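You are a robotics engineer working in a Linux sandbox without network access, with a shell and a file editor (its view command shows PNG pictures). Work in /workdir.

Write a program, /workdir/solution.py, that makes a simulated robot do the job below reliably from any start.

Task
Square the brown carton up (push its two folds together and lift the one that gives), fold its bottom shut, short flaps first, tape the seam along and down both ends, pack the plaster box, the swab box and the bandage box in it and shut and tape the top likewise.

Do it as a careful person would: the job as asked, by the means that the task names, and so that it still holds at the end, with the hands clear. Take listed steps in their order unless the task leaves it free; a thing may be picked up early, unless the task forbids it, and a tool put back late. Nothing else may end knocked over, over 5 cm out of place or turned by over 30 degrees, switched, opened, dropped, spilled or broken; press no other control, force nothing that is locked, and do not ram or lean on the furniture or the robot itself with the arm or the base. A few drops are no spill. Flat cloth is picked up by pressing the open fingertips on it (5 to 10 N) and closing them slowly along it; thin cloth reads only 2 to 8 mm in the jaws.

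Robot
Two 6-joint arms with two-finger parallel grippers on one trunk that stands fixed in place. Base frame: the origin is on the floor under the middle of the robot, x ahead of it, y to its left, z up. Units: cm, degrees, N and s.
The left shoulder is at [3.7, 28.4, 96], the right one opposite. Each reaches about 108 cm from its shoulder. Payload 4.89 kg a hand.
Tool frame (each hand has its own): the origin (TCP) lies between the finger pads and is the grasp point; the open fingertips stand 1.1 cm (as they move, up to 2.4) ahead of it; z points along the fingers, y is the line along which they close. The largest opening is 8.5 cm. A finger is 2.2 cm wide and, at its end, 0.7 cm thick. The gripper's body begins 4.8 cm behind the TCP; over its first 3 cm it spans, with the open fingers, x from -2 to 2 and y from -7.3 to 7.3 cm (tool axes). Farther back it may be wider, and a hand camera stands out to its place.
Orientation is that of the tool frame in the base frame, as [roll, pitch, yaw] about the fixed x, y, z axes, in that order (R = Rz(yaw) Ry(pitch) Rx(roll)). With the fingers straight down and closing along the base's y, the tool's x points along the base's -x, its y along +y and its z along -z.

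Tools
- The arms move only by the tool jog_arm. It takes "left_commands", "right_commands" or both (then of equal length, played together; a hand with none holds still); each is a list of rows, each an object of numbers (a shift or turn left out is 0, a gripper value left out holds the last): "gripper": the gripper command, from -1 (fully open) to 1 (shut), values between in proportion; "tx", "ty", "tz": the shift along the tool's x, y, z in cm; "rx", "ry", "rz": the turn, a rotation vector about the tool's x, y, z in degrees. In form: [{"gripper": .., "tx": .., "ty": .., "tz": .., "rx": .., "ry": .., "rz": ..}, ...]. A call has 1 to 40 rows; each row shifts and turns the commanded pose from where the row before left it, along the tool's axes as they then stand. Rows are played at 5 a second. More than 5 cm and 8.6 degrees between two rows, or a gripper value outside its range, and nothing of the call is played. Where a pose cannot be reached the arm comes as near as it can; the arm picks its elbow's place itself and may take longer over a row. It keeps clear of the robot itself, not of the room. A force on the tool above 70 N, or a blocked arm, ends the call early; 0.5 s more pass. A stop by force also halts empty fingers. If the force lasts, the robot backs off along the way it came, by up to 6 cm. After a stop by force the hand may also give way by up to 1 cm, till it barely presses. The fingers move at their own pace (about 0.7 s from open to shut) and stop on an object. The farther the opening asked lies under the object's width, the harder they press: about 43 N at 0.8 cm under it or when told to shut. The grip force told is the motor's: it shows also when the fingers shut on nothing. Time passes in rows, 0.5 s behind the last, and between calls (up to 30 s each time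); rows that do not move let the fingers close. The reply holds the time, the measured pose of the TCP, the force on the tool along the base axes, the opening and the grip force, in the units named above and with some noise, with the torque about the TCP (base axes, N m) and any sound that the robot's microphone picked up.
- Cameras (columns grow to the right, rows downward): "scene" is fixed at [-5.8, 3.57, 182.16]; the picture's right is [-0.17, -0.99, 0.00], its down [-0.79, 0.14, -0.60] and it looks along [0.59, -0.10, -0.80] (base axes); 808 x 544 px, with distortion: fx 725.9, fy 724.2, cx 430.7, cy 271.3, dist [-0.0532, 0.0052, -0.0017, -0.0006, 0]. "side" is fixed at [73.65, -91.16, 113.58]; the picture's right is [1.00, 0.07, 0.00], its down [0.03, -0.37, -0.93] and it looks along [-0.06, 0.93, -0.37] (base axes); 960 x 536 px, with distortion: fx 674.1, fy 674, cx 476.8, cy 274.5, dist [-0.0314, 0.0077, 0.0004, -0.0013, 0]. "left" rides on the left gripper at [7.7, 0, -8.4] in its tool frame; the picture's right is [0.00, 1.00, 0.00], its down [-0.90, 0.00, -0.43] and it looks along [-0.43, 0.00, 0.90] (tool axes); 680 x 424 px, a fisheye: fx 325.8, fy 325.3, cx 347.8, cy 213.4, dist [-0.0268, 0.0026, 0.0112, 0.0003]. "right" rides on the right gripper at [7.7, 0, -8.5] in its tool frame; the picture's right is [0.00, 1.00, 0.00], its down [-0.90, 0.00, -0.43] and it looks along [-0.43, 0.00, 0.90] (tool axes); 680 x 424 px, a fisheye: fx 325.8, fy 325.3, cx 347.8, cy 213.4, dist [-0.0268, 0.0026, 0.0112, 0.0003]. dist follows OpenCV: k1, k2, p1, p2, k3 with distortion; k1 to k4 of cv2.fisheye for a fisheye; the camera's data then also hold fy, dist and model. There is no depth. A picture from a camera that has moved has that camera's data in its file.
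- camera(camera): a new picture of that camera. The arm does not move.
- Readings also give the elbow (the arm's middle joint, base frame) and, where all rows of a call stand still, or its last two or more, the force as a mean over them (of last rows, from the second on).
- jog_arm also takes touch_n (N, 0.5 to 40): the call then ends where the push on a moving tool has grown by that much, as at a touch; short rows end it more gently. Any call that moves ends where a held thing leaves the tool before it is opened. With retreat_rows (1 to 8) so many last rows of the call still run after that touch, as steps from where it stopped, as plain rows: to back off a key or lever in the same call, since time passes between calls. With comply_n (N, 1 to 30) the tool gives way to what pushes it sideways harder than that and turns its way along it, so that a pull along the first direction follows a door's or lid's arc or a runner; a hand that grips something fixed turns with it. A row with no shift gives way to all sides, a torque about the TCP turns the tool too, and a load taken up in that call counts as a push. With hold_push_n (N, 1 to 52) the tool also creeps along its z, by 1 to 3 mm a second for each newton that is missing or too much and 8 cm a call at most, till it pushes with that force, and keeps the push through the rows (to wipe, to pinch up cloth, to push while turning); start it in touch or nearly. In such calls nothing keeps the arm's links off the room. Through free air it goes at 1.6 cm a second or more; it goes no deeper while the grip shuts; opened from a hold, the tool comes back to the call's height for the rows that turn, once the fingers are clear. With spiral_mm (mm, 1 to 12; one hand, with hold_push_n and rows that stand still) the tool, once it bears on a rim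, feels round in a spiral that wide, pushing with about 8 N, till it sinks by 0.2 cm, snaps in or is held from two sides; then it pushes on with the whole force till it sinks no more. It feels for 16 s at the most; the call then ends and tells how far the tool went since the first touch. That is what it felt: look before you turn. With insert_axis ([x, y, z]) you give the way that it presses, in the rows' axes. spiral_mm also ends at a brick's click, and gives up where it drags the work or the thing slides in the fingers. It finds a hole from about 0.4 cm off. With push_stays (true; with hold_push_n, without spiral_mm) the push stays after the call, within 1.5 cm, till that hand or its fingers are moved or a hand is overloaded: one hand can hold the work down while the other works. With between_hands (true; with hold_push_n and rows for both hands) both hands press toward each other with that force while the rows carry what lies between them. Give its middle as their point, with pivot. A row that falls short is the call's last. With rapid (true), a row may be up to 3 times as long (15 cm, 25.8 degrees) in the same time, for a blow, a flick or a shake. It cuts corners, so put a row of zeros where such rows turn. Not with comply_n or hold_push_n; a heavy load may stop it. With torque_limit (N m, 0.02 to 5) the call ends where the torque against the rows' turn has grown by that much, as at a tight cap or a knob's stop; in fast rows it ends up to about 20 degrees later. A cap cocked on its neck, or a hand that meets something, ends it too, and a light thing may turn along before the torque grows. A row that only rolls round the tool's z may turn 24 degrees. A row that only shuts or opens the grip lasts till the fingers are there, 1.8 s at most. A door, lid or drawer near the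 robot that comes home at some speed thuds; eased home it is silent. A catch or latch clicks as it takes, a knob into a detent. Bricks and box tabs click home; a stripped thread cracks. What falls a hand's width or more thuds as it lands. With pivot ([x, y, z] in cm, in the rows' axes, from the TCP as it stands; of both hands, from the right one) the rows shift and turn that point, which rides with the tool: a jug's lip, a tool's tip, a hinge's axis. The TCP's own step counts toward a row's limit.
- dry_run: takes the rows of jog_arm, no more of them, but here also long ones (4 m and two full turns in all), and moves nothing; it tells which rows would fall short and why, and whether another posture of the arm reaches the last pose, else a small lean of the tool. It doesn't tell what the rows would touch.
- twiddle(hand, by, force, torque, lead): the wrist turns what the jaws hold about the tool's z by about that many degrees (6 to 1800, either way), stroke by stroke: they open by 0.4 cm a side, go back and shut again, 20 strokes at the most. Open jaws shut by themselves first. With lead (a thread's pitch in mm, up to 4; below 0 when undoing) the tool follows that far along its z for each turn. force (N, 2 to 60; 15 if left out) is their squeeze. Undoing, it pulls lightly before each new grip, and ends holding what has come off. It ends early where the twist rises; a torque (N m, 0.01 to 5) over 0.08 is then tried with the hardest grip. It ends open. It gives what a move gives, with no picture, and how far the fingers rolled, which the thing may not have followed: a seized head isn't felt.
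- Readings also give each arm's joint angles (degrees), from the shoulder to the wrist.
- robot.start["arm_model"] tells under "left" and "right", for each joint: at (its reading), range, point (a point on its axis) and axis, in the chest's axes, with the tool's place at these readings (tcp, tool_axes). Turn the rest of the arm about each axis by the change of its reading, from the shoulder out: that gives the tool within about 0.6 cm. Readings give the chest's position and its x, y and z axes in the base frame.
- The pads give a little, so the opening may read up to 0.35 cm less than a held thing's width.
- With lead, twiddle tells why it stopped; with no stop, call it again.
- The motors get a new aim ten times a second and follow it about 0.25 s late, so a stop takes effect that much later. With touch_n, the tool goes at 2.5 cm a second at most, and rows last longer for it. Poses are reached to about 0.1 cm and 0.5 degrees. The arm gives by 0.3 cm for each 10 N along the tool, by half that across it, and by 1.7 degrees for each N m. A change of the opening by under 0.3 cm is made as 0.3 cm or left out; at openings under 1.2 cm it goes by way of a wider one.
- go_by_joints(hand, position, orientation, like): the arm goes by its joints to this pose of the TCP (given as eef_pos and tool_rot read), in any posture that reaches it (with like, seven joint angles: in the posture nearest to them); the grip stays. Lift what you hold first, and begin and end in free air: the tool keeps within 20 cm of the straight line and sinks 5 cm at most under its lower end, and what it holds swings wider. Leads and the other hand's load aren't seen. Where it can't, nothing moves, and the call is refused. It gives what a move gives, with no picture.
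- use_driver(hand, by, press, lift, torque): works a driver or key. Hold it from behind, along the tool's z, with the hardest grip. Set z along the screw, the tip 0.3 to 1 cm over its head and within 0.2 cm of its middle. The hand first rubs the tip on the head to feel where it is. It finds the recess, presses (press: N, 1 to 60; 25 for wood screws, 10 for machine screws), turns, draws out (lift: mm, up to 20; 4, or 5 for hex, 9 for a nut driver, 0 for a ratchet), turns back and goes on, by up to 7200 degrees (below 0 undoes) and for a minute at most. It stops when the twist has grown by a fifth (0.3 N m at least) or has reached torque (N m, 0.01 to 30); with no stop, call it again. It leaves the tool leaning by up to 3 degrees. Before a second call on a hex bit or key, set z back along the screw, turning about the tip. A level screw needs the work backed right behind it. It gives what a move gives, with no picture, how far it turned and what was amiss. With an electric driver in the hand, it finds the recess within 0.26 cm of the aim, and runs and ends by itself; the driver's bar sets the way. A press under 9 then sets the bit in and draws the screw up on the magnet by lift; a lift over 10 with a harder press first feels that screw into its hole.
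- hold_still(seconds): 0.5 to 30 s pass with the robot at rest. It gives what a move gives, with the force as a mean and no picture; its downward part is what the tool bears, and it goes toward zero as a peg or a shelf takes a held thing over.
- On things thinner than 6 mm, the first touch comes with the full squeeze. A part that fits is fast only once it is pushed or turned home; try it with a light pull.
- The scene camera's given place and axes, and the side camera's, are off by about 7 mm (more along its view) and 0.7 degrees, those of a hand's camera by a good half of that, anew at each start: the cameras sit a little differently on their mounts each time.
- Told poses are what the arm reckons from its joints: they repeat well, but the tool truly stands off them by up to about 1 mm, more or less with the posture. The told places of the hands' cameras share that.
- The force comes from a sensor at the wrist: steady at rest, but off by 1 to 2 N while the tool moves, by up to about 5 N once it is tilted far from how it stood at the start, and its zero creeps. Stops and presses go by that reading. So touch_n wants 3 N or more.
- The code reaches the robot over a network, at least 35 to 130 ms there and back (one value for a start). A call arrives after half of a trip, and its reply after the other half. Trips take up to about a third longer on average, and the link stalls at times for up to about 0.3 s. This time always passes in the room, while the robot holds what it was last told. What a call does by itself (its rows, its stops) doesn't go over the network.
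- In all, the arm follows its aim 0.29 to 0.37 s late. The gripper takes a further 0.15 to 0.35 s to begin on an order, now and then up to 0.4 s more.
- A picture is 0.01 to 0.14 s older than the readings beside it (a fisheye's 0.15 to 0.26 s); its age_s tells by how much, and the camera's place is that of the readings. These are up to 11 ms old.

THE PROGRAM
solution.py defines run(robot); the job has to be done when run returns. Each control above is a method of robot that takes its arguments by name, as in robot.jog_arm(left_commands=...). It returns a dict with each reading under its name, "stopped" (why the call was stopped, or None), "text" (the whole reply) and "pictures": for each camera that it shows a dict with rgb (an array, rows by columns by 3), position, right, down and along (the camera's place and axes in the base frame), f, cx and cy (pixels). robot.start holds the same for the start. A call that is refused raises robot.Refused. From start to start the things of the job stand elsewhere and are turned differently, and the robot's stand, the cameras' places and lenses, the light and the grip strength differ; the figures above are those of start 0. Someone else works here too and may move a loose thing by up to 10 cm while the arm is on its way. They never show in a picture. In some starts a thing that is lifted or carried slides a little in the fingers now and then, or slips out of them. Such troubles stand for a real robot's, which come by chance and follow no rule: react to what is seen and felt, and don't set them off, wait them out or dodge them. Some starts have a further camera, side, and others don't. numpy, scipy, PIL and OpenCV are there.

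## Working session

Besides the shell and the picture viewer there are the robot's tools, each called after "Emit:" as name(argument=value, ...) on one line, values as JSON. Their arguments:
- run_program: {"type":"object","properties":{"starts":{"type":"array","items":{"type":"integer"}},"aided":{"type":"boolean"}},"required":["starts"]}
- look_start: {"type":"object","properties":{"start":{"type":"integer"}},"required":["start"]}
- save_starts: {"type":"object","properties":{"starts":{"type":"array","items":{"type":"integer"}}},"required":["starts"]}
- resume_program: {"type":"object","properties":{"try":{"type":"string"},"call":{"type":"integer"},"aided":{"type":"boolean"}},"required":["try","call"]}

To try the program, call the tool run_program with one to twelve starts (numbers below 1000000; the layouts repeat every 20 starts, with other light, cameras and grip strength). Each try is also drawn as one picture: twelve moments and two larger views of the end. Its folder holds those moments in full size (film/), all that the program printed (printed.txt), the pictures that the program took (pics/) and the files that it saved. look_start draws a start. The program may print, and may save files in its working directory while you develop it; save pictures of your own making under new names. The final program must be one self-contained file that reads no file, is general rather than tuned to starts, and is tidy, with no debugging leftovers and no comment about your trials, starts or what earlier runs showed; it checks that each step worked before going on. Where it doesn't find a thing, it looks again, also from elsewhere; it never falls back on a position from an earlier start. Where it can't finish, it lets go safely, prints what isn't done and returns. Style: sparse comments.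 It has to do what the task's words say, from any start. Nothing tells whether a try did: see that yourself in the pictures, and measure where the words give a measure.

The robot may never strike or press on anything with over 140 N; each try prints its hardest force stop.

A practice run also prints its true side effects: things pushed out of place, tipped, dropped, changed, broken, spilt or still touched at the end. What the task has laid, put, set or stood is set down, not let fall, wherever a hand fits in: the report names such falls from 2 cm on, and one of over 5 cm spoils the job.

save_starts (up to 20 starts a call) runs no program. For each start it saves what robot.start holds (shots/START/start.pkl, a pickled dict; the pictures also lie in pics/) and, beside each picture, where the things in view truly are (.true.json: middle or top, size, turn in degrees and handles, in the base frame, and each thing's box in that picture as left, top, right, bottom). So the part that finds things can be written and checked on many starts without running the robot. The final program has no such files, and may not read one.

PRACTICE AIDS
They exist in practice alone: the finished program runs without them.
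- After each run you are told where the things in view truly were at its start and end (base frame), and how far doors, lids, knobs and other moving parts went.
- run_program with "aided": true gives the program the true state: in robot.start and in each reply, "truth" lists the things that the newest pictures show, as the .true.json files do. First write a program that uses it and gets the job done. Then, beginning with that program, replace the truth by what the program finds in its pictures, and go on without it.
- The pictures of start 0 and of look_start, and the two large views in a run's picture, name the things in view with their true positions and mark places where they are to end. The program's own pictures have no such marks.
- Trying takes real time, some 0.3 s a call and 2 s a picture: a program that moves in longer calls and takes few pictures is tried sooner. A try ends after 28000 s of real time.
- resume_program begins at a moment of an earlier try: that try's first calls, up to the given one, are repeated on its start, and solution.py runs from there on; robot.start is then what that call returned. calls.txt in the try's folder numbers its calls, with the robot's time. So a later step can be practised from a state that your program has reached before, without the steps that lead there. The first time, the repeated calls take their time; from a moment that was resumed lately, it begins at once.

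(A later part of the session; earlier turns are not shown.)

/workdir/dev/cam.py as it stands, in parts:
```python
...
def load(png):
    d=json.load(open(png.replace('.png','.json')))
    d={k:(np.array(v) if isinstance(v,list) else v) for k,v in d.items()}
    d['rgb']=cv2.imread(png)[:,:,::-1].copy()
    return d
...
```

View /workdir/shots/3/pics/000_side.png

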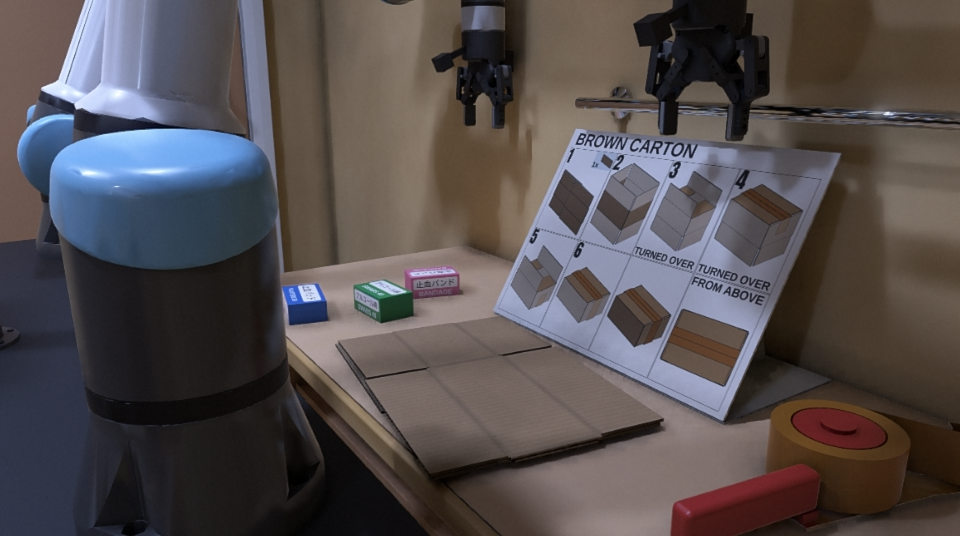

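View /workdir/shots/3/pics/000_scene.png

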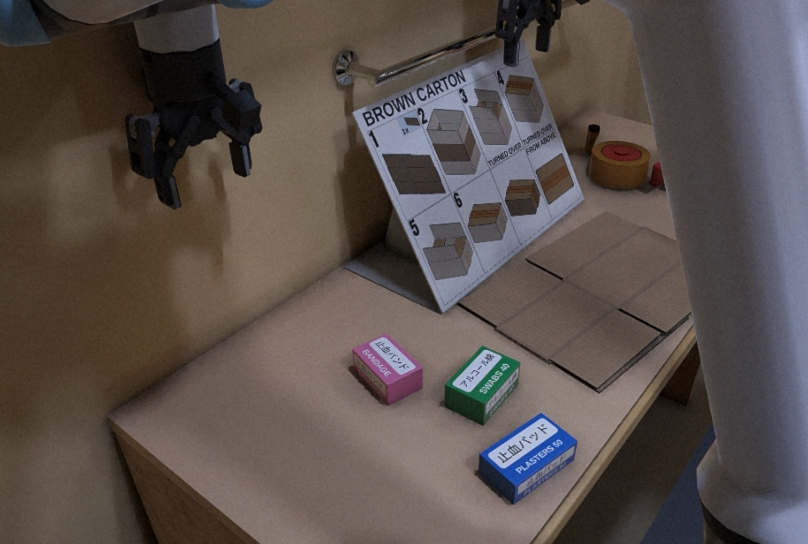

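```bash
cd /workdir
cat > dev/arm.py <<'E'
import numpy as np, json, glob
from scipy.spatial.transform import Rotation as Rot
UP=np.array([0,0,1.])
def unit(v):
    v=np.asarray(v,float); return v/np.linalg.norm(v)
def rotv(v): return Rot.from_rotvec(np.asarray(v,float),degrees=True).as_matrix()
def frame(z,y):
    z=unit(z); y=np.asarray(y,float); y=unit(y-z*(y@z)); return np.column_stack([np.cross(y,z),y,z])
def framex(z,x): return frame(z,np.cross(z,x))
UPPER,FORE,SIDE,WRIST,HAND=42.5,39.2,13.4,10.0,24.2
def ik(hand,p,R):
    sg=1 if hand=='right' else -1
    z=R[:,2]; S=np.array([6,-42*sg,96.]); W=p-HAND*z-S
    rho=np.hypot(W[0],W[1])
    if rho<SIDE+1: return None
    psi=np.arctan2(W[1],W[0])-sg*np.arcsin(SIDE/rho)
    r=np.array([np.cos(psi),np.sin(psi),0]); n=np.array([-r[1],r[0],0])
    q6=np.arccos(np.clip(sg*z@n,-1,1))
    g=np.arctan2(-z@r,-z[2]); w=np.cos(g)*r-np.sin(g)*UP
    a,c=(W-WRIST*w)@r,(W-WRIST*w)[2]
    ce=(a*a+c*c-UPPER**2-FORE**2)/(2*UPPER*FORE)
    if abs(ce)>1: return None
    q4=np.arccos(ce); q2=np.arctan2(a,c)-np.arctan2(FORE*np.sin(q4),UPPER+FORE*ce)
    q7=sg*np.arctan2(np.cross(-w,R[:,0])@z,-w@R[:,0])
    E=S+UPPER*(np.sin(q2)*r+np.cos(q2)*UP); W1=S+a*r+c*UP; W2=W1+sg*SIDE*n; W3=S+W
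    o=sg*13.8*n
    sp=[(S+o+(E-S)*t,6) for t in np.linspace(0,1,7)]+[(E+(W1-E)*t,5.8-1.3*t) for t in np.linspace(0,1,8)]
    sp+=[(W1+(W2-W1)*t,4.6) for t in(.5,1)]+[(W2+w*t,4.6) for t in(-2.5,5)]+[(W3+z*t,4.6) for t in(-2.5,0,5)]
    sp+=[(p+R@np.array(x[:3]),x[3]) for x in[(0,0,-14,4),(8,0,-10.2,2.9),(-4,0,-10.5,2.5),(0,5.3,-8,2),(0,-5.3,-8,2),(0,0,-8,3)]]
    return np.degrees([sg*psi,q2,q4,q2+q4-g,q6,q7]),np.array([s[0] for s in sp]),np.array([s[1] for s in sp])
def layouts():
    out=[]
    for i in range(20):
        T={}
        for f in glob.glob(f'/workdir/shots/{i}/**/*.true.json',recursive=True):
            d=json.load(open(f)); d=d['things'] if isinstance(d,dict) else d
            for t in d: T[t['name']]=t
        out.append(T)
    return out
def room(C,r,O,B):
    Q=(C-O)@B
    lf=np.where(Q[:,2]-26.6>-.45*(Q[:,1]-25.5)*-1*-1+0,0,0)
    d=np.array([0,12,26.6])/np.hypot(12,26.6); t=np.clip((Q-[0,13.5,0])@d,0,29.2)
    D=Q-[0,13.5,0]-t[:,None]*d; D[:,0]=np.maximum(np.abs(Q[:,0]-8)-27,0)
    leaf=np.linalg.norm(D,axis=1)-r
    wall=31-Q[:,1]-r
    table=np.hypot(np.maximum(Q[:,2],0),np.maximum(-14-Q[:,1],0))-r
    beam=np.hypot(np.maximum(C[:,2]-80,0),np.maximum(C[:,0]-16,0))-r
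    return np.array([leaf.min(),wall.min(),table.min(),beam[7:].min()])
def report(name,seq,lay=range(20),L=layouts(),origin=7.5):
    """seq: list of {hand:(p,R)} in the carton's frame (origin: middle of the flat carton)"""
    print('==',name); worst={}
    for i in lay:
        c=L[i]['brown carton']; B=rotv(UP*c['yaw']); O=np.array([*c['centre'][:2],72.]); q={'left':[],'right':[]}; rm=[];aa=[99]; bad=False
        for s in seq:
            k={h:ik(h,O+B@(p+[origin,0,0]),B@R) for h,(p,R) in s.items()}
            if any(x is None for x in k.values()): bad=True; continue
            for h,x in k.items(): q[h].append(x[0]); rm.append(room(x[1],x[2],O,B))
            if len(k)==2:
                a,b=k['left'],k['right']; aa.append((np.linalg.norm(a[1][:,None]-b[1],axis=2)-a[2][:,None]-b[2]).min())
        if bad: print('  layout',i,'UNREACHABLE'); continue
        def upd(k,v):
            if k not in worst or v<worst[k][0]: worst[k]=(round(float(v),1),i)
        for k,v in zip(('leaf','wall','table','beam'),np.min(rm,0)): upd(k,v)
        upd('arms',min(aa))
        for h in q:
            if not q[h]: continue
            Q=np.array(q[h]); q7=np.unwrap(Q[:,5],period=360)
            upd(h[0]+'q7',175-np.abs(q7).max()); upd(h[0]+'q6',np.minimum(Q[:,4],180-Q[:,4]).min()); upd(h[0]+'ext',Q[:,2].min()); upd(h[0]+'fold',164-Q[:,2].max()); upd(h[0]+'q5',min(273-Q[:,3].max(),Q[:,3].min()+66))
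    print('  ',' '.join(f'{k}={v[0]}@{v[1]}' for k,v in worst.items()))
E
cat > /tmp/p.py <<'E'
import sys; sys.path.insert(0,'dev')
from arm import *
U,V,Z=np.eye(3)
def pinch(c,al,turn,phi,cam,spin=0):
    T=rotv(Z*spin)@rotv(-U*turn); a=np.radians(al); w=np.cos(a)*U+np.sin(a)*Z; m=np.sin(a)*U-np.cos(a)*Z; f=np.radians(phi)
    R=framex(np.cos(f)*V-np.sin(f)*w,cam*w)
    return {h:(np.array(c)+T@(s*11*U+s*.175*m-10.2*V-w),T@R) for h,s in(('left',-1),('right',1))}
for phi in (30,45,55):
  for cam in (1,-1):
    seq=[pinch([-7.5+4.3,0,6.5],55,0,phi,cam)]+[pinch([0,-2,16],a,0,phi,cam) for a in(55,90,115,140,90)]+[pinch([0,-2,18],90,t,phi,cam) for t in(30,60,90)]+[pinch([0,-2,12.3],90,90,phi,cam)]
    for lay in ([i for i in range(20) if i!=3],[3]): report(f'pinch phi{phi} cam{cam} {len(lay)}',seq,lay)
E
python3 /tmp/p.py
```

```text
== pinch phi30 cam1 19
  layout 0 UNREACHABLE
  layout 4 UNREACHABLE
  layout 5 UNREACHABLE
  layout 6 UNREACHABLE
  layout 8 UNREACHABLE
  layout 9 UNREACHABLE
  layout 10 UNREACHABLE
  layout 12 UNREACHABLE
  layout 14 UNREACHABLE
  layout 15 UNREACHABLE
  layout 16 UNREACHABLE
  layout 17 UNREACHABLE
  layout 18 UNREACHABLE
  layout 19 UNREACHABLE
   leaf=12.4@1 wall=8.2@7 table=4.6@1 beam=4.6@1 arms=-0.5@1 lq7=55.8@1 lq6=21.3@1 lext=22.1@11 lfold=60.3@1 lq5=93.8@1 rq7=18.8@1 rq6=24.3@7 rext=17.3@11 rfold=15.1@1 rq5=7.8@1
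== pinch phi30 cam1 1
  layout 3 UNREACHABLE
   
== pinch phi30 cam-1 19
  layout 0 UNREACHABLE
  layout 4 UNREACHABLE
  layout 5 UNREACHABLE
  layout 6 UNREACHABLE
  layout 8 UNREACHABLE
  layout 9 UNREACHABLE
  layout 10 UNREACHABLE
  layout 12 UNREACHABLE
  layout 14 UNREACHABLE
  layout 15 UNREACHABLE
  layout 16 UNREACHABLE
  layout 17 UNREACHABLE
  layout 18 UNREACHABLE
  layout 19 UNREACHABLE
   leaf=15.6@7 wall=8.2@7 table=4.6@1 beam=4.6@1 arms=-0.5@1 lq7=58.9@1 lq6=21.3@1 lext=22.1@11 lfold=60.3@1 lq5=93.8@1 rq7=106.8@7 rq6=24.3@7 rext=17.3@11 rfold=15.1@1 rq5=7.8@1
== pinch phi30 cam-1 1
  layout 3 UNREACHABLE
   
== pinch phi45 cam1 19
  layout 0 UNREACHABLE
  layout 2 UNREACHABLE
  layout 4 UNREACHABLE
  layout 5 UNREACHABLE
  layout 6 UNREACHABLE
  layout 7 UNREACHABLE
  layout 8 UNREACHABLE
  layout 9 UNREACHABLE
  layout 10 UNREACHABLE
  layout 11 UNREACHABLE
  layout 12 UNREACHABLE
  layout 13 UNREACHABLE
  layout 14 UNREACHABLE
  layout 15 UNREACHABLE
  layout 16 UNREACHABLE
  layout 17 UNREACHABLE
  layout 18 UNREACHABLE
  layout 19 UNREACHABLE
   leaf=10.3@1 wall=5.2@1 table=5.4@1 beam=5.3@1 arms=1.7@1 lq7=46.0@1 lq6=37.4@1 lext=67.9@1 lfold=53.3@1 lq5=77.2@1 rq7=13.5@1 rq6=35.5@1 rext=53.7@1 rfold=16.3@1 rq5=24.0@1
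== pinch phi45 cam1 1
  layout 3 UNREACHABLE
   
== pinch phi45 cam-1 19
  layout 0 UNREACHABLE
  layout 2 UNREACHABLE
  layout 4 UNREACHABLE
  layout 5 UNREACHABLE
  layout 6 UNREACHABLE
  layout 7 UNREACHABLE
  layout 8 UNREACHABLE
  layout 9 UNREACHABLE
  layout 10 UNREACHABLE
  layout 11 UNREACHABLE
  layout 12 UNREACHABLE
  layout 13 UNREACHABLE
  layout 14 UNREACHABLE
  layout 15 UNREACHABLE
  layout 16 UNREACHABLE
  layout 17 UNREACHABLE
  layout 18 UNREACHABLE
  layout 19 UNREACHABLE
   leaf=12.7@1 wall=5.2@1 table=5.4@1 beam=5.3@1 arms=1.7@1 lq7=72.0@1 lq6=37.4@1 lext=67.9@1 lfold=53.3@1 lq5=77.2@1 rq7=114.7@1 rq6=35.5@1 rext=53.7@1 rfold=16.3@1 rq5=24.0@1
== pinch phi45 cam-1 1
  layout 3 UNREACHABLE
   
== pinch phi55 cam1 19
  layout 0 UNREACHABLE
  layout 2 UNREACHABLE
  layout 4 UNREACHABLE
  layout 5 UNREACHABLE
  layout 6 UNREACHABLE
  layout 7 UNREACHABLE
  layout 8 UNREACHABLE
  layout 9 UNREACHABLE
  layout 10 UNREACHABLE
  layout 11 UNREACHABLE
  layout 12 UNREACHABLE
  layout 13 UNREACHABLE
  layout 14 UNREACHABLE
  layout 15 UNREACHABLE
  layout 16 UNREACHABLE
  layout 17 UNREACHABLE
  layout 18 UNREACHABLE
  layout 19 UNREACHABLE
   leaf=8.4@1 wall=2.5@1 table=5.9@1 beam=6.4@1 arms=2.3@1 lq7=37.7@1 lq6=45.9@1 lext=66.4@1 lfold=48.5@1 lq5=71.1@1 rq7=9.6@1 rq6=42.4@1 rext=43.5@1 rfold=19.6@1 rq5=37.5@1
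== pinch phi55 cam1 1
  layout 3 UNREACHABLE
   
== pinch phi55 cam-1 19
  layout 0 UNREACHABLE
  layout 2 UNREACHABLE
  layout 4 UNREACHABLE
  layout 5 UNREACHABLE
  layout 6 UNREACHABLE
  layout 7 UNREACHABLE
  layout 8 UNREACHABLE
  layout 9 UNREACHABLE
  layout 10 UNREACHABLE
  layout 11 UNREACHABLE
  layout 12 UNREACHABLE
  layout 13 UNREACHABLE
  layout 14 UNREACHABLE
  layout 15 UNREACHABLE
  layout 16 UNREACHABLE
  layout 17 UNREACHABLE
  layout 18 UNREACHABLE
  layout 19 UNREACHABLE
   leaf=8.4@1 wall=2.5@1 table=5.9@1 beam=6.4@1 arms=2.0@1 lq7=77.5@1 lq6=45.9@1 lext=66.4@1 lfold=48.5@1 lq5=71.1@1 rq7=118.7@1 rq6=42.4@1 rext=43.5@1 rfold=19.6@1 rq5=37.5@1
== pinch phi55 cam-1 1
  layout 3 UNREACHABLE
   
```

```bash
cd /workdir; mkdir -p src; cat > src/core.py <<'E'
"""Squares a flat carton up, shuts and tapes its bottom, packs three boxes and shuts and tapes its top."""
import itertools

import cv2
import numpy as np
from numpy.linalg import inv, norm
from scipy.spatial.transform import Rotation

X, Y, Z = np.eye(3)
HANDS = ('left', 'right')
SIGN = {'left': -1, 'right': 1}


class Failed(Exception):
    """A step did not work."""


# ---------------------------------------------------------------- geometry

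def sin(a):
    return np.sin(np.radians(a))


def cos(a):
    return np.cos(np.radians(a))


def unit(v):
    return np.asarray(v, float) / norm(v)


def wrap(a, period=360):
    return (a + period / 2) % period - period / 2


def shift(*v):
    T = np.eye(4)
    T[:3, 3] = v[0] if len(v) == 1 else v
    return T


def spin(axis, angle=1.0):
    T = np.eye(4)
    T[:3, :3] = Rotation.from_rotvec(np.asarray(axis, float) * angle, degrees=True).as_matrix()
    return T


def turn_of(T):
    return Rotation.from_matrix(T[:3, :3]).as_rotvec(degrees=True)


def apply(T, points):
    return np.asarray(points, float) @ T[:3, :3].T + T[:3, 3]


def flat(x, y, z, yaw):
    return shift(x, y, z) @ spin(Z, yaw)


def yaw_of(T):
    return np.degrees(np.arctan2(T[1, 0], T[0, 0]))


def tool(along, camera_side, at, point=(0, 0, 0)):
    """The hand's pose with its fingers `along` and its own `point` lying `at`."""
    z = unit(along)
    y = unit(np.cross(z, camera_side))
    T = np.eye(4)
    T[:3, :3] = np.column_stack([np.cross(y, z), y, z])
    T[:3, 3] = np.asarray(at, float) - T[:3, :3] @ point
    return T


def between(A, B, t):
    T = A @ spin(turn_of(inv(A) @ B), t)
    T[:3, 3] = A[:3, 3] + t * (B[:3, 3] - A[:3, 3])
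    return T


def tip(gap):
    """How far the fingertips stand ahead of the TCP at this opening."""
    return np.sqrt(5.72 ** 2 - (gap / 2 - 0.55) ** 2) - 3.26


def block(T, size):
    return inv(T), np.asarray(size, float) / 2


def clearance(centres, radii, blocks):
    """For each pose, the least distance of its balls from the blocks."""
    least = np.full(len(centres), 50.0)
    for T, half in blocks:
        d = np.abs(apply(T, centres)) - half
        d = norm(np.maximum(d, 0), axis=-1) + np.minimum(d.max(-1), 0)
        least = np.minimum(least, (d - radii).min(1))
    return least


# ---------------------------------------------------------------- arms

UPPER, FORE, SIDE, WRIST, HAND = 42.5, 39.2, 13.4, 10.0, 24.2
SHOULDER = {h: np.array([6.0, -42.0 * s, 96.0]) for h, s in SIGN.items()}
BEAM = block(shift(0, 0, 40), (32, 112, 80))
PALM = np.array([(0, 0, -14, 4), (8, 0, -10.2, 2.8), (-3.8, 0, -10.5, 2.3), (0, 0, -8, 3),
                 (0, 5.4, -8, 2), (0, -5.4, -8, 2)])
FINGERS = np.array([(0, y, z, r) for y in (-3.5, 0, 3.5) for z, r in ((0.5, 1.8), (-3.5, 2.4))])


class Posture:
    """An arm at each of some poses: joint angles, balls that enclose it, and its ease (1 good, 0 at a limit)."""

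    def __init__(self, hand, poses, extra=()):
        poses = np.asarray(poses)
        s, x, z = SIGN[hand], poses[:, :3, 0], poses[:, :3, 2]
        wrist = poses[:, :3, 3] - HAND * z - SHOULDER[hand]
        radius = np.maximum(norm(wrist[:, :2], axis=1), SIDE + 0.1)
        pan = np.arctan2(wrist[:, 1], wrist[:, 0]) - s * np.arcsin(SIDE / radius)
        out = np.stack([np.cos(pan), np.sin(pan), 0 * pan], 1)
        across = np.cross(Z, out)
        bend = np.arccos(np.clip(s * (z * across).sum(1), -1, 1))
        pitch = np.arctan2(-(z * out).sum(1), -z[:, 2])
        link = np.cos(pitch)[:, None] * out - np.sin(pitch)[:, None] * Z
        end = wrist - WRIST * link - s * SIDE * across
        length = norm(end, axis=1)
        elbow = np.arccos(np.clip((length ** 2 - UPPER ** 2 - FORE ** 2) / (2 * UPPER * FORE), -1, 1))
        lift = (np.arctan2((end * out).sum(1), end[:, 2])
                - np.arctan2(FORE * np.sin(elbow), UPPER + FORE * np.cos(elbow)))
        roll = s * np.arctan2((np.cross(-link, x) * z).sum(1), -(link * x).sum(1))
        q = np.degrees(np.stack([pan, lift, elbow, lift + elbow - pitch, bend, np.unwrap(roll)], 1))
        self.q = q
        self.ease = np.min([(UPPER + FORE - 0.3 - length) / 3, (radius - 22) / 8, (160 - q[:, 2]) / 12,
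                            (268 - q[:, 3]) / 15, (q[:, 3] + 10) / 20, (80 - np.abs(q[:, 4] - 90)) / 15,
                            (172 - np.abs(q[:, 5])) / 10], 0)
        joint = UPPER * (np.sin(lift)[:, None] * out + np.cos(lift)[:, None] * Z)
        balls = [(s * 13.8 * across + joint * t, 6) for t in np.linspace(0.2, 1, 6)]
        balls += [(joint + (end - joint) * t, 5.8 - 1.3 * t) for t in np.linspace(0, 1, 8)]
        balls += [(end + s * SIDE * across * t, 4.6) for t in (0.5, 1)]
        balls += [(wrist + link * t, 4.6) for t in (-12.5, -5)] + [(wrist + z * t, 4.6) for t in (-2.5, 0, 5)]
        own = np.vstack([PALM, *extra])
        self.centres = np.concatenate([np.stack([c for c, _ in balls], 1) + SHOULDER[hand],
                                       np.einsum('nij,kj->nki', poses[:, :3, :3], own[:, :3]) + poses[:, None, :3, 3]], 1)
        self.radii = np.concatenate([[r for _, r in balls], own[:, 3]])

    def room(self, blocks):
        return clearance(self.centres, self.radii, blocks)

    def apart(self, other):
        d = norm(self.centres[:, 6:, None] - other.centres[:, None, 6:], axis=-1)
        return (d - self.radii[6:, None] - other.radii[6:]).min((1, 2))

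    def merit(self, blocks):
        return min(1.0, self.ease.min(), self.room(blocks).min() / 3)


def choose(options, blocks, extra=None, keep=12):
    """Of each hand's options (cost, poses, note) those that go best together; gives the merit and the notes."""
    ranked = []
    for hand, some in options.items():
        rated = []
        for cost, poses, note in some:
            posture = Posture(hand, poses, (extra or {}).get(hand, ()))
            rated.append((posture.merit(blocks), cost, posture, note))
        ranked.append(sorted(rated, key=lambda r: r[1] - r[0])[:keep])
    best = None
    for picks in itertools.product(*ranked):
        merit, cost = min(p[0] for p in picks), sum(p[1] for p in picks)
        if best and merit - cost <= best[0]:
            continue
        if len(picks) == 2:
            merit = min(merit, (picks[0][2].apart(picks[1][2]).min() - 1) / 4)
        if not best or merit - cost > best[0]:
            best = merit - cost, merit, {h: p[3] for h, p in zip(options, picks)}
    return best[1:]


def swing(hand, A, B, n):
    """Poses from A to B that roll the wrist the way its joint allows."""
    axis = np.cross(A[:3, 2], B[:3, 2])
    tilt = axis / max(norm(axis), 1e-9) * np.degrees(np.arctan2(norm(axis), A[:3, 2] @ B[:3, 2]))
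    roll = turn_of(inv(spin(tilt) @ A) @ B)[2]
    times = np.linspace(0, 1, n + 1)

    def path(by):
        poses = np.array([spin(tilt, t) @ A @ spin(Z, by * t) for t in times])
        poses[:, :3, 3] = A[:3, 3] + times[:, None] * (B[:3, 3] - A[:3, 3])
        return poses

    poses = path(roll)
    last = Posture(hand, poses).q[-1, 5]
    if abs(last) > 180:
        poses = path(roll - 360 * np.sign(last) * SIGN[hand])
    return list(poses[1:])


class Arms:
    def __init__(self, robot):
        self.robot = robot
        self.last = dict(robot.start)
        self.aim = {h: self.pose(h) for h in HANDS}
        self.load = {h: () for h in HANDS}

    def pose(self, hand):
        T = shift(self.last[hand + '_eef_pos'])
        T[:3, :3] = Rotation.from_euler('xyz', self.last[hand + '_tool_rot'], degrees=True).as_matrix()
        return T

    def force(self, hand):
        return np.array(self.last[hand + '_ft_force'], float)

    def gap(self, hand):
        return self.last[hand + '_finger_gap']

    def settle(self, *hands):
        for h in hands or HANDS:
            self.aim[h] = self.pose(h)

    def move(self, paths, step=3.0, turn=7.0, gap=None, rest=0, **options):
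        """Takes the hands through their poses together; gives the reason if the move was cut short."""
        paths = {h: [self.aim[h], *np.reshape(p, (-1, 4, 4))] for h, p in paths.items()}
        rows = {h: [] for h in paths}
        for k in range(1, max(map(len, paths.values()))):
            legs = {h: (p[min(k - 1, len(p) - 1)], p[min(k, len(p) - 1)]) for h, p in paths.items()}
            n = max(max(norm(B[:3, 3] - A[:3, 3]) / step, norm(turn_of(inv(A) @ B)) / turn) for A, B in legs.values())
            n = max(1, int(np.ceil(n - 1e-6)))
            for h, (A, B) in legs.items():
                rows[h] += [between(A, B, i / n) for i in range(1, n + 1)]
        for h in rows:
            rows[h] += [rows[h][-1]] * rest
        for first in range(0, max(map(len, rows.values())), 40):
            commands = {}
            for h in rows:
                commands[h + '_commands'] = []
                for T in rows[h][first:first + 40]:
                    D, self.aim[h] = inv(self.aim[h]) @ T, T
                    row = dict(zip(('tx', 'ty', 'tz', 'rx', 'ry', 'rz'), map(float, [*D[:3, 3], *turn_of(D)])))
                    if gap is not None:
                        row['gripper'] = float(np.clip(1 - (gap[h] if isinstance(gap, dict) else gap) / 4.25, -1, 1))
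                    commands[h + '_commands'].append(row)
            reply = self.robot.jog_arm(**commands, **options)
            self.last.update(reply)
            trouble = reply['stopped'] or ('out of reach' if 'out of reach' in reply['text'] else None)
            if trouble:
                self.settle(*rows)
                return trouble
        return None

    def go(self, paths, **how):
        trouble = self.move(paths, **how)
        if trouble:
            raise Failed(trouble)

    def grip(self, gap, *hands):
        self.move({h: self.aim[h] for h in hands}, gap=gap, rest=4)

    def back_off(self, by, *hands, **how):
        self.settle(*hands)
        self.go({h: self.aim[h] @ shift(0, 0, -by) for h in hands}, **how)

    def route(self, start, goals, blocks):
        """The hands' paths through free air, by way of places high enough to clear the blocks and each other."""
        ends = {h: (start[h], goals.get(h, start[h])) for h in HANDS}
        best = None
        for rise, draw in ((0, 0), (6, 0), (12, 0), (12, 8), (20, 8), (20, 16), (30, 12), (30, 24)):
            paths = {}
            for h, (A, B) in ends.items():
                if h not in goals:
                    paths[h] = [A] * 18
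                    continue
                top = max(A[2, 3], B[2, 3], min(A[2, 3], B[2, 3]) + rise) if rise else 0
                over = []
                for T in (A, B):
                    home = unit((SHOULDER[h] - T[:3, 3]) * (1, 1, 0)) * draw
                    over.append(shift(home + Z * max(0, top - T[2, 3])) @ T)
                paths[h] = ([between(A, over[0], t) for t in (0.3, 0.6, 1)] + swing(h, *over, 12)
                            + [between(over[1], B, t) for t in (0.4, 0.7, 1)])
            postures = {h: Posture(h, [ends[h][0], *paths[h]], (FINGERS, *self.load[h])) for h in HANDS}
            measures = [(postures['left'].apart(postures['right']) - 1) / 4]
            for h in goals:
                measures += [postures[h].ease, postures[h].room(blocks) / 3]
            worst = min(m.min() - min(1, m[0], m[-1]) for m in measures) - rise / 300 - draw / 300
            if not best or worst > best[0]:
                best = worst, {h: paths[h] for h in goals}
        return best

    def travel(self, goals, blocks, gap=None, step=4.0):
        self.settle(*goals)
        worst, paths = self.route(self.aim, goals, blocks)
        stages = [paths]
        if len(goals) == 2 and worst < -0.3:
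            for order in (HANDS, HANDS[::-1]):
                a = self.route(self.aim, {order[0]: goals[order[0]]}, blocks)
                b = self.route({**self.aim, order[0]: goals[order[0]]}, {order[1]: goals[order[1]]}, blocks)
                if min(a[0], b[0]) > worst:
                    worst, stages = min(a[0], b[0]), [a[1], b[1]]
        for paths in stages:
            moved = [k for k in range(18) if any(
                not np.allclose(p[k], p[k - 1] if k else self.aim[h], atol=1e-3) for h, p in paths.items())]
            self.go({h: [p[k] for k in moved or [0]] for h, p in paths.items()}, step=step, turn=8.3, gap=gap, rest=1)
E
cat > src/steps.py <<'E'


# ---------------------------------------------------------------- the job

LONG, SHORT, DEEP, FLAP, BOARD = 22.0, 15.0, 9.6, 7.5, 0.35
TALL = DEEP / 2 + FLAP
SHUT = tip(0)


class Job:
    def __init__(self, robot):
        self.arms = Arms(robot)
        self.fixed = [BEAM]
        self.loose = {}

    def blocks(self, *but):
        return self.fixed + [b for name, b in self.loose.items() if name not in but]

    def plan(self, what, options, *but, **how):
        merit, notes = choose(options, self.blocks('carton', *but), **how)
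        note('plan', what, round(merit, 2), notes)
        if merit < -0.2:
            raise Failed('no way for the arms to ' + what)
        return notes

    def travel(self, goals, **how):
        self.arms.travel(goals, self.blocks(), **how)

    def square(self, F):
        """Pushes the flat carton's folds together and lifts the right one; F lies under its lower long wall."""
        arc = ((0, -1.5, 0), (0, 0, 0), (0, 0.8, 0), (8, 0.8, 0), (15, 0.7, 0), (25, 0.4, 0), (35, 0.2, 0), (47, 0.2, 0), (60, 0.2, 0),
               (70, 0.1, 0), (80, 0, 0), (86, 0, 0.1), (92, 0, 0.15), (98, 0, 0.15))

        def left(angle, squeeze, _):
            lean = np.interp(angle, (50, 86, 98), (8, 24, 30))
            at = (-11 + min(squeeze, 0) - np.interp(angle, (50, 86), (0, 0.25)), 0, max(BOARD, 2.2 * sin(lean) + 0.05))
            return F @ spin(Y, 0) @ tool((sin(lean), 0, -cos(lean)), -X, at, (-1.1, 0, tip(5)))

        def right(angle, squeeze, sink, side, toward):
            lean, angle = np.interp(angle, (30, 100), (18, 40)), max(angle, 2)
            at = (11 - squeeze + (SHORT - sink) * cos(angle), 0, BOARD + (SHORT - sink) * sin(angle))
            R = spin(X, toward) @ tool((-sin(lean), 0, -cos(lean)), side * X, (0, 0, 0))
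            corner = (-1.1 * side, 0.7 * side * np.sign(toward), SHUT)
            return F @ shift(at) @ R @ shift(-np.array(corner))

        picks = self.plan('square the carton', {
            'left': [(0, [left(*a) for a in arc], ())],
            'right': [(toward / 200 + (side > 0) * 0.02, [right(*a, side, toward) for a in arc], (side, toward))
                      for side in (-1, 1) for toward in (0, 15, 25, 35)]})
        paths = {'left': [left(*a) for a in arc], 'right': [right(*a, *picks['right']) for a in arc]}
        self.travel({h: shift(0, 0, 6) @ p[0] for h, p in paths.items()}, gap={'left': 5, 'right': 0})
        self.arms.go({h: p[0] for h, p in paths.items()}, step=1, rest=1)
        self.arms.go({h: p[1:3] for h, p in paths.items()}, step=0.3, rest=2)
        probe('pushed')
        self.arms.go({h: p[3:] for h, p in paths.items()}, step=1, rest=3)
        probe('raised', True)
        back = ((85, 0, 0), (70, 0, 0), (55, 0, 0), (45, -1, -1), (45, -2, -4))
        self.arms.go({'right': [right(*a, *picks['right']) for a in back],
                      'left': [left(*a) for a in back[:4]] + [shift(0, 0, 6) @ left(*back[4])]}, step=2)

    def stand_tube(self, F, angle, place):
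        """Takes the lying tube by its short flaps, creases its corners well past square and stands it bottom up."""
        def grasp(hand, T, angle, tilt, side):
            s, up = SIGN[hand], np.array([cos(angle), 0, sin(angle)])
            at = s * (11 * X + BOARD / 2 * np.cross(Y, up)) - 10.1 * Y - up
            return T @ tool(cos(tilt) * Y - sin(tilt) * up, side * up, at)

        start = F @ shift(7.5 * cos(angle), 0, BOARD + 7.5 * sin(angle))
        high = place @ shift(0, -2, 17)
        states = [(start, angle), (shift(0, 0, 4) @ start, angle), (between(start, high, 0.6), 75), (high, 90)]
        states += [(high @ spin(X, -t), 90) for t in (15, 30, 45)]
        states += [(high @ spin(X, -45), a) for a in (100, 110, 120, 131, 120, 110, 100, 90)]
        states += [(high @ spin(X, -t), 90) for t in (60, 75, 90)] + [(place @ shift(0, 0, TALL + 0.4) @ spin(X, -90), 90)]

        def path(hand, *how):
            poses = [grasp(hand, T, a, *how) for T, a in states]
            return [poses[0] @ shift(0, 0, -8), *poses, poses[-1] @ shift(0, 0, -6)]

        picks = self.plan('stand the tube up', {
            h: [(abs(tilt - 25) / 300 + (side < 0) * 0.05, path(h, tilt, side), (tilt, side))
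                for tilt in (0, 10, 20, 30, 40, 50) for side in (1, -1)] for h in HANDS})
        paths = {h: path(h, *picks[h]) for h in HANDS}
        self.travel({h: p[0] for h, p in paths.items()}, gap=6)
        probe('before pinch', True, HANDS)
        self.arms.go({h: p[1] for h, p in paths.items()}, step=1.5, rest=1)
        self.arms.grip(0, *HANDS)
        probe('pinched', True)
        self.arms.go({h: p[2:12] for h, p in paths.items()}, step=2, turn=5, rest=3)
        probe('overbent', True)
        self.arms.go({h: p[12:-1] for h, p in paths.items()}, step=2, turn=5, rest=2)
        probe('down', True)
        self.arms.grip(3, *HANDS)
        self.arms.go({h: p[-1] for h, p in paths.items()}, step=2)
        probe('free', True, HANDS)

    def fold_pair(self, C, long, angles):
        """Each hand takes one of two facing flaps through the angles; C is the middle of the opening."""
        half, hinge = (SHORT / 2, 0) if long else (LONG / 2, -BOARD)

        def press(hand, angle, clear, out, lean, sideways, side):
            s = SIGN[hand]
            outward = out * Y if long else s * X
            up, face = cos(angle) * Z - sin(angle) * outward, sin(angle) * Z + cos(angle) * outward
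            at = half * outward + hinge * Z + 5.3 * up + (BOARD + clear) * face
            along = -(Z + np.tan(np.radians(lean)) * outward + np.tan(np.radians(sideways)) * (s * X if long else -Y))
            R = tool(along, side * outward, (0, 0, 0))
            corners = apply(R, [(x, y, SHUT) for x in (-1.1, 1.1) for y in (-0.7, 0.7)])
            depth = corners @ face
            weights = np.exp((depth.min() - depth) / 0.3)
            point = weights @ corners / weights.sum()
            return C @ shift(at - point + face * (point @ face - depth.min())) @ R

        def path(hand, *how):
            poses = [press(hand, angles[0], 2, *how)] + [press(hand, a, 0, *how) for a in angles]
            poses += [press(hand, a, 0.5, *how) for a in (angles[-1] - 20, angles[-1] - 45)]
            return [shift(0, 0, 5) @ poses[0], *poses, shift(0, 0, 6) @ poses[-1]]

        options = {}
        for h in HANDS:
            hows = itertools.product([-SIGN[h]], (25, 35), (0, 15, 30, 45), (1, -1))
            options[h] = [(how[1] / 500 + how[2] / 500, path(h, *how), how) for how in hows]
        picks = self.plan('fold the flaps', options, keep=16)
        paths = {h: path(h, *picks[h]) for h in HANDS}
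        self.travel({h: p[0] for h, p in paths.items()}, gap=0)
        self.arms.go({h: p[1:-3] for h, p in paths.items()}, step=1, rest=2)
        probe('folded', True)
        self.arms.go({h: p[-3:] for h, p in paths.items()}, step=2, rest=2)
        probe('let go', True, HANDS)
E
cat > src/dev.py <<'E'


np.set_printoptions(precision=2, suppress=True, linewidth=200)
DEV = {}


def note(*a):
    print(*a)


def truth(rep):
    t = rep['truth']
    return {x['name']: x for x in (t.get('things', t) if isinstance(t, dict) else t)}


def probe(what, look=False, cams=()):
    job = DEV['job']; a = job.arms; W = inv(DEV['W']); R = W[:3, :3]
    print(f"[{what}] t={a.last['time']}", a.last.get('stopped') or '', [l for l in a.last['text'].split('\n') if 'sound' in l or 'heard' in l])
    for h in HANDS:
        print('   ', h[0], apply(W, a.pose(h)[:3, 3]), 'e', R @ (a.pose(h) - a.aim[h])[:3, 3], 'F', np.round(R @ a.force(h), 1), 'T', R @ a.last[h + '_ft_torque'], 'g', a.gap(h), np.round(np.delete(a.last[h + '_joint angles'], 2)).astype(int))
    T = {}
    for c in ([DEV['cam']] if look else []) + list(cams):
        T.update(truth(a.robot.camera(camera=c)))
    if T:
        print('    STATE', ' '.join(sorted(f"{n[13:].replace(' flap', '').replace(' bottom', 'B').replace(' top', 'T').replace(' wall', 'W')}={t['now']:.0f}" for n, t in T.items() if 'now' in t)))
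        for n in ('brown carton', 'red tape gun'):
            if n in T: print('    ', n, apply(W, T[n]['centre']), 'yaw', round(wrap(T[n]['yaw'] - yaw_of(DEV['W'])), 1), 'tilt', T[n]['tilt'])
    return T


def setup(robot, T0=None):
    job = DEV['job'] = Job(robot)
    T = T0 or truth(robot.start)
    c = T['brown carton']
    F = DEV['W'] = flat(*c['centre'][:2], 72, c['yaw'])
    DEV['cam'] = 'side'
    job.fixed += [block(F @ shift(0, 11, -36), (160, 50, 72)), block(F @ shift(0, 42, 50), (300, 20, 300)),
                  block(F @ shift(7.5, 13.8, 0) @ spin(X, -24) @ shift(0, 2, 14.5), (46, 4, 29))]
    for n in ('plaster box', 'swab box', 'bandage box', 'red tape gun'):
        if n in T: job.loose[n] = block(flat(*T[n]['centre'], T[n]['yaw']), T[n]['size'])
    return job, F, T
E
cat > src/t1.py <<'E'


def run(robot):
    job, F, T = setup(robot)
    job.loose['carton'] = block(F @ shift(7.5, 0, .6), (37, 24.6, 1.2))
    job.square(F)
    job.loose['carton'] = block(F @ shift(4.5, 0, 6.5), (32, 24.6, 13))
    place = F @ shift(3, -3, 0)
    job.stand_tube(F, 55, place)
    job.loose['carton'] = block(place @ shift(0, 0, TALL), (23, 16, 2 * TALL))
    C = place @ shift(0, 0, FLAP + DEEP)
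    job.fold_pair(C, False, range(0, 136, 15))
    job.fold_pair(C, True, range(0, 91, 15))
E
cat > dev/fake.py <<'E'
"""kinematic stand-in for the robot: follows rows exactly"""
import pickle,numpy as np,sys
from scipy.spatial.transform import Rotation as Rot
sys.path.insert(0,'/workdir/dev')
from arm import layouts
LAY=layouts()
class Fake:
    class Refused(Exception): pass
    def __init__(s,i):
        s.start=pickle.load(open(f'/workdir/shots/{i}/start.pkl','rb')); s.start['truth']=list(LAY[i].values()); s.now={k:v for k,v in s.start.items() if k!='pictures'}; s.rows=0; s.log={'left':[],'right':[]}
    def jog_arm(s,left_commands=None,right_commands=None,**kw):
        for h,rows in(('left',left_commands),('right',right_commands)):
            p=np.array(s.now[h+'_eef_pos'],float); R=Rot.from_euler('xyz',s.now[h+'_tool_rot'],degrees=True)
            for r in rows or [{}]*len(left_commands or right_commands):
                t=[r.get(k,0) for k in('tx','ty','tz')]; w=[r.get(k,0) for k in('rx','ry','rz')]
                assert np.linalg.norm(t)<=5 and np.linalg.norm(w)<=8.6
                p=p+R.apply(t); R=R*Rot.from_rotvec(w,degrees=True); T=np.eye(4); T[:3,:3]=R.as_matrix(); T[:3,3]=p; s.log[h].append(T)
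            s.now[h+'_eef_pos']=p; s.now[h+'_tool_rot']=R.as_euler('xyz',degrees=True)
        s.rows+=len(left_commands or right_commands); s.now.update(stopped=None,text='')
        return dict(s.now)
    def camera(s,camera): return dict(s.now)
E
cat > dev/sim.py <<'E'
import sys; sys.path.insert(0,'/workdir/dev')
from fake import *
src=''.join(open(f'/workdir/src/{n}.py').read() for n in sys.argv[1].split(','))
g={}; exec(compile(src,'sol','exec'),g); g['probe']=lambda *a,**k:{}
for i in map(int,sys.argv[2:]) if len(sys.argv)>2 else range(20):
    out=[]; g['note']=lambda *a:out.append(' '.join(map(str,a[1:])).replace("'left': ",'').replace("'right': ",''))
    r=Fake(i)
    try: g['run'](r)
    except g['Failed'] as e: out.append('FAILED '+str(e))
    if not r.rows: print(i,out); continue
    P={h:g['Posture'](h,r.log[h]) for h in r.log}; job=g['DEV']['job']
    print(i,'rows',r.rows,'ease',*[f'{P[h].ease.min():.2f}@{P[h].ease.argmin()}' for h in P],'room',*[f"{P[h].room(job.fixed).min():.1f}" for h in P],'apart %.1f@%d'%(P['left'].apart(P['right']).min(),P['left'].apart(P['right']).argmin()),'|',' | '.join(out))
E
time python3 dev/sim.py core,steps,dev,t1
```

```text
0 rows 74 ease 3.77@0 0.61@73 room 4.5 6.9 apart 26.0@61 | square the carton 0.22 {(), (-1, 15)} | stand the tube up -1.06 {(10, 1), (20, 1)} | FAILED no way for the arms to stand the tube up
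1 rows 284 ease 1.55@127 0.84@127 room 3.4 5.6 apart 4.0@147 | square the carton 0.36 {(), (-1, 0)} | stand the tube up 0.74 {(30, 1), (50, -1)} | fold the flaps 1.0 {(1, 25, 0, 1), (-1, 25, 0, 1)} | fold the flaps 1.0 {(1, 25, 30, 1), (-1, 35, 0, 1)}
2 rows 312 ease 0.95@131 0.75@183 room 3.2 4.5 apart 3.8@112 | square the carton 0.31 {(), (-1, 0)} | stand the tube up 0.75 {(20, 1), (30, 1)} | fold the flaps 1.0 {(1, 25, 0, 1), (-1, 25, 0, 1)} | fold the flaps 1.0 {(1, 25, 30, 1), (-1, 35, 0, 1)}
3 rows 86 ease 2.95@70 0.35@39 room 4.5 3.2 apart 26.0@70 | square the carton 0.24 {(), (-1, 0)} | stand the tube up -3.56 {(30, 1), (30, 1)} | FAILED no way for the arms to stand the tube up
4 rows 304 ease -0.19@108 0.42@109 room 3.5 3.9 apart 2.7@147 | square the carton 0.22 {(), (-1, 0)} | stand the tube up -0.19 {(10, 1), (20, 1)} | fold the flaps 1.0 {(1, 25, 0, 1), (-1, 25, 0, 1)} | fold the flaps 1.0 {(1, 25, 45, 1), (-1, 35, 0, 1)}
5 rows 74 ease 4.48@58 0.55@73 room 4.5 6.9 apart 26.0@61 | square the carton 0.22 {(), (-1, 15)} | stand the tube up -0.43 {(10, 1), (20, 1)} | FAILED no way for the arms to stand the tube up
6 rows 276 ease 1.23@116 0.67@103 room 3.5 3.4 apart 6.0@265 | square the carton 1.0 {(), (-1, 15)} | stand the tube up 1.0 {(30, 1), (10, -1)} | fold the flaps 1.0 {(1, 25, 0, 1), (-1, 25, 0, 1)} | fold the flaps 1.0 {(1, 25, 15, 1), (-1, 35, 15, 1)}
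7 rows 312 ease 0.42@109 0.60@183 room 3.6 4.5 apart 3.1@149 | square the carton 0.22 {(), (-1, 0)} | stand the tube up 0.42 {(20, 1), (30, 1)} | fold the flaps 1.0 {(1, 25, 0, 1), (-1, 25, 0, 1)} | fold the flaps 1.0 {(1, 25, 45, 1), (-1, 35, 0, 1)}
8 rows 74 ease 4.10@0 0.92@73 room 3.7 5.6 apart 26.0@58 | square the carton 1.0 {(), (-1, 25)} | stand the tube up -2.19 {(10, 1), (20, 1)} | FAILED no way for the arms to stand the tube up
9 rows 74 ease 4.34@0 -0.34@73 room 4.5 4.0 apart 25.9@58 | square the carton 0.34 {(), (-1, 35)} | stand the tube up -3.9 {(10, 1), (20, 1)} | FAILED no way for the arms to stand the tube up
10 rows 284 ease 1.42@127 0.73@77 room 3.4 3.9 apart 6.0@272 | square the carton 0.22 {(), (-1, 0)} | stand the tube up 0.76 {(30, 1), (20, -1)} | fold the flaps 1.0 {(1, 25, 0, 1), (-1, 25, 0, 1)} | fold the flaps 1.0 {(1, 25, 15, 1), (-1, 35, 15, 1)}
11 rows 310 ease 0.48@129 0.40@73 room 3.5 3.9 apart 3.3@145 | square the carton 0.72 {(), (-1, 0)} | stand the tube up 0.45 {(10, 1), (20, 1)} | fold the flaps 1.0 {(1, 25, 0, 1), (-1, 25, 0, 1)} | fold the flaps 1.0 {(1, 25, 45, 1), (-1, 35, 0, 1)}
12 rows 74 ease 3.76@0 0.47@73 room 4.5 5.6 apart 26.0@61 | square the carton 0.52 {(), (-1, 25)} | stand the tube up -1.27 {(10, 1), (20, 1)} | FAILED no way for the arms to stand the tube up
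13 rows 312 ease 0.95@131 0.75@183 room 3.2 4.5 apart 3.8@112 | square the carton 0.22 {(), (-1, 0)} | stand the tube up 0.75 {(20, 1), (30, 1)} | fold the flaps 1.0 {(1, 25, 0, 1), (-1, 25, 0, 1)} | fold the flaps 1.0 {(1, 25, 30, 1), (-1, 35, 0, 1)}
14 rows 74 ease 4.89@0 0.05@73 room -3.9 6.9 apart 26.0@61 | square the carton 0.92 {(), (-1, 15)} | stand the tube up -4.09 {(20, 1), (30, 1)} | FAILED no way for the arms to stand the tube up
15 rows 290 ease -0.03@124 0.17@104 room 3.5 3.4 apart 5.8@280 | square the carton 1.0 {(), (-1, 15)} | stand the tube up -0.03 {(10, 1), (10, -1)} | fold the flaps 1.0 {(1, 25, 0, 1), (-1, 25, 15, 1)} | fold the flaps 1.0 {(1, 25, 45, 1), (-1, 35, 0, 1)}
16 rows 288 ease 1.41@131 0.06@73 room 3.6 3.9 apart 5.9@276 | square the carton 0.22 {(), (-1, 0)} | stand the tube up 0.65 {(30, 1), (20, -1)} | fold the flaps 1.0 {(1, 25, 0, 1), (-1, 25, 0, 1)} | fold the flaps 1.0 {(1, 25, 30, 1), (-1, 35, 0, 1)}
17 rows 314 ease -0.03@111 0.38@185 room 1.5 3.9 apart 2.6@112 | square the carton 0.5 {(), (-1, 25)} | stand the tube up -0.03 {(40, 1), (20, 1)} | fold the flaps 1.0 {(1, 25, 0, 1), (-1, 25, 15, 1)} | fold the flaps 0.51 {(1, 25, 45, 1), (-1, 25, 0, 1)}
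18 rows 74 ease 4.56@61 -0.51@73 room 4.5 6.9 apart 26.0@58 | square the carton 0.25 {(), (-1, 15)} | stand the tube up -0.23 {(10, 1), (10, -1)} | FAILED no way for the arms to stand the tube up
19 rows 74 ease 4.03@0 0.83@73 room 4.1 4.0 apart 25.9@61 | square the carton 1.0 {(), (-1, 35)} | stand the tube up -4.52 {(10, 1), (20, 1)} | FAILED no way for the arms to stand the tube up
real	0m5.909s
user	0m5.804s
sys	0m0.154s
```

```bash
cd /workdir; cat > mk.sh <<'E'
#!/bin/bash
cd /workdir; cat $(for n in "$@"; do echo src/$n.py; done) > solution.py
E
chmod +x mk.sh; ./mk.sh core steps dev t1
```

```text
(no output)
```

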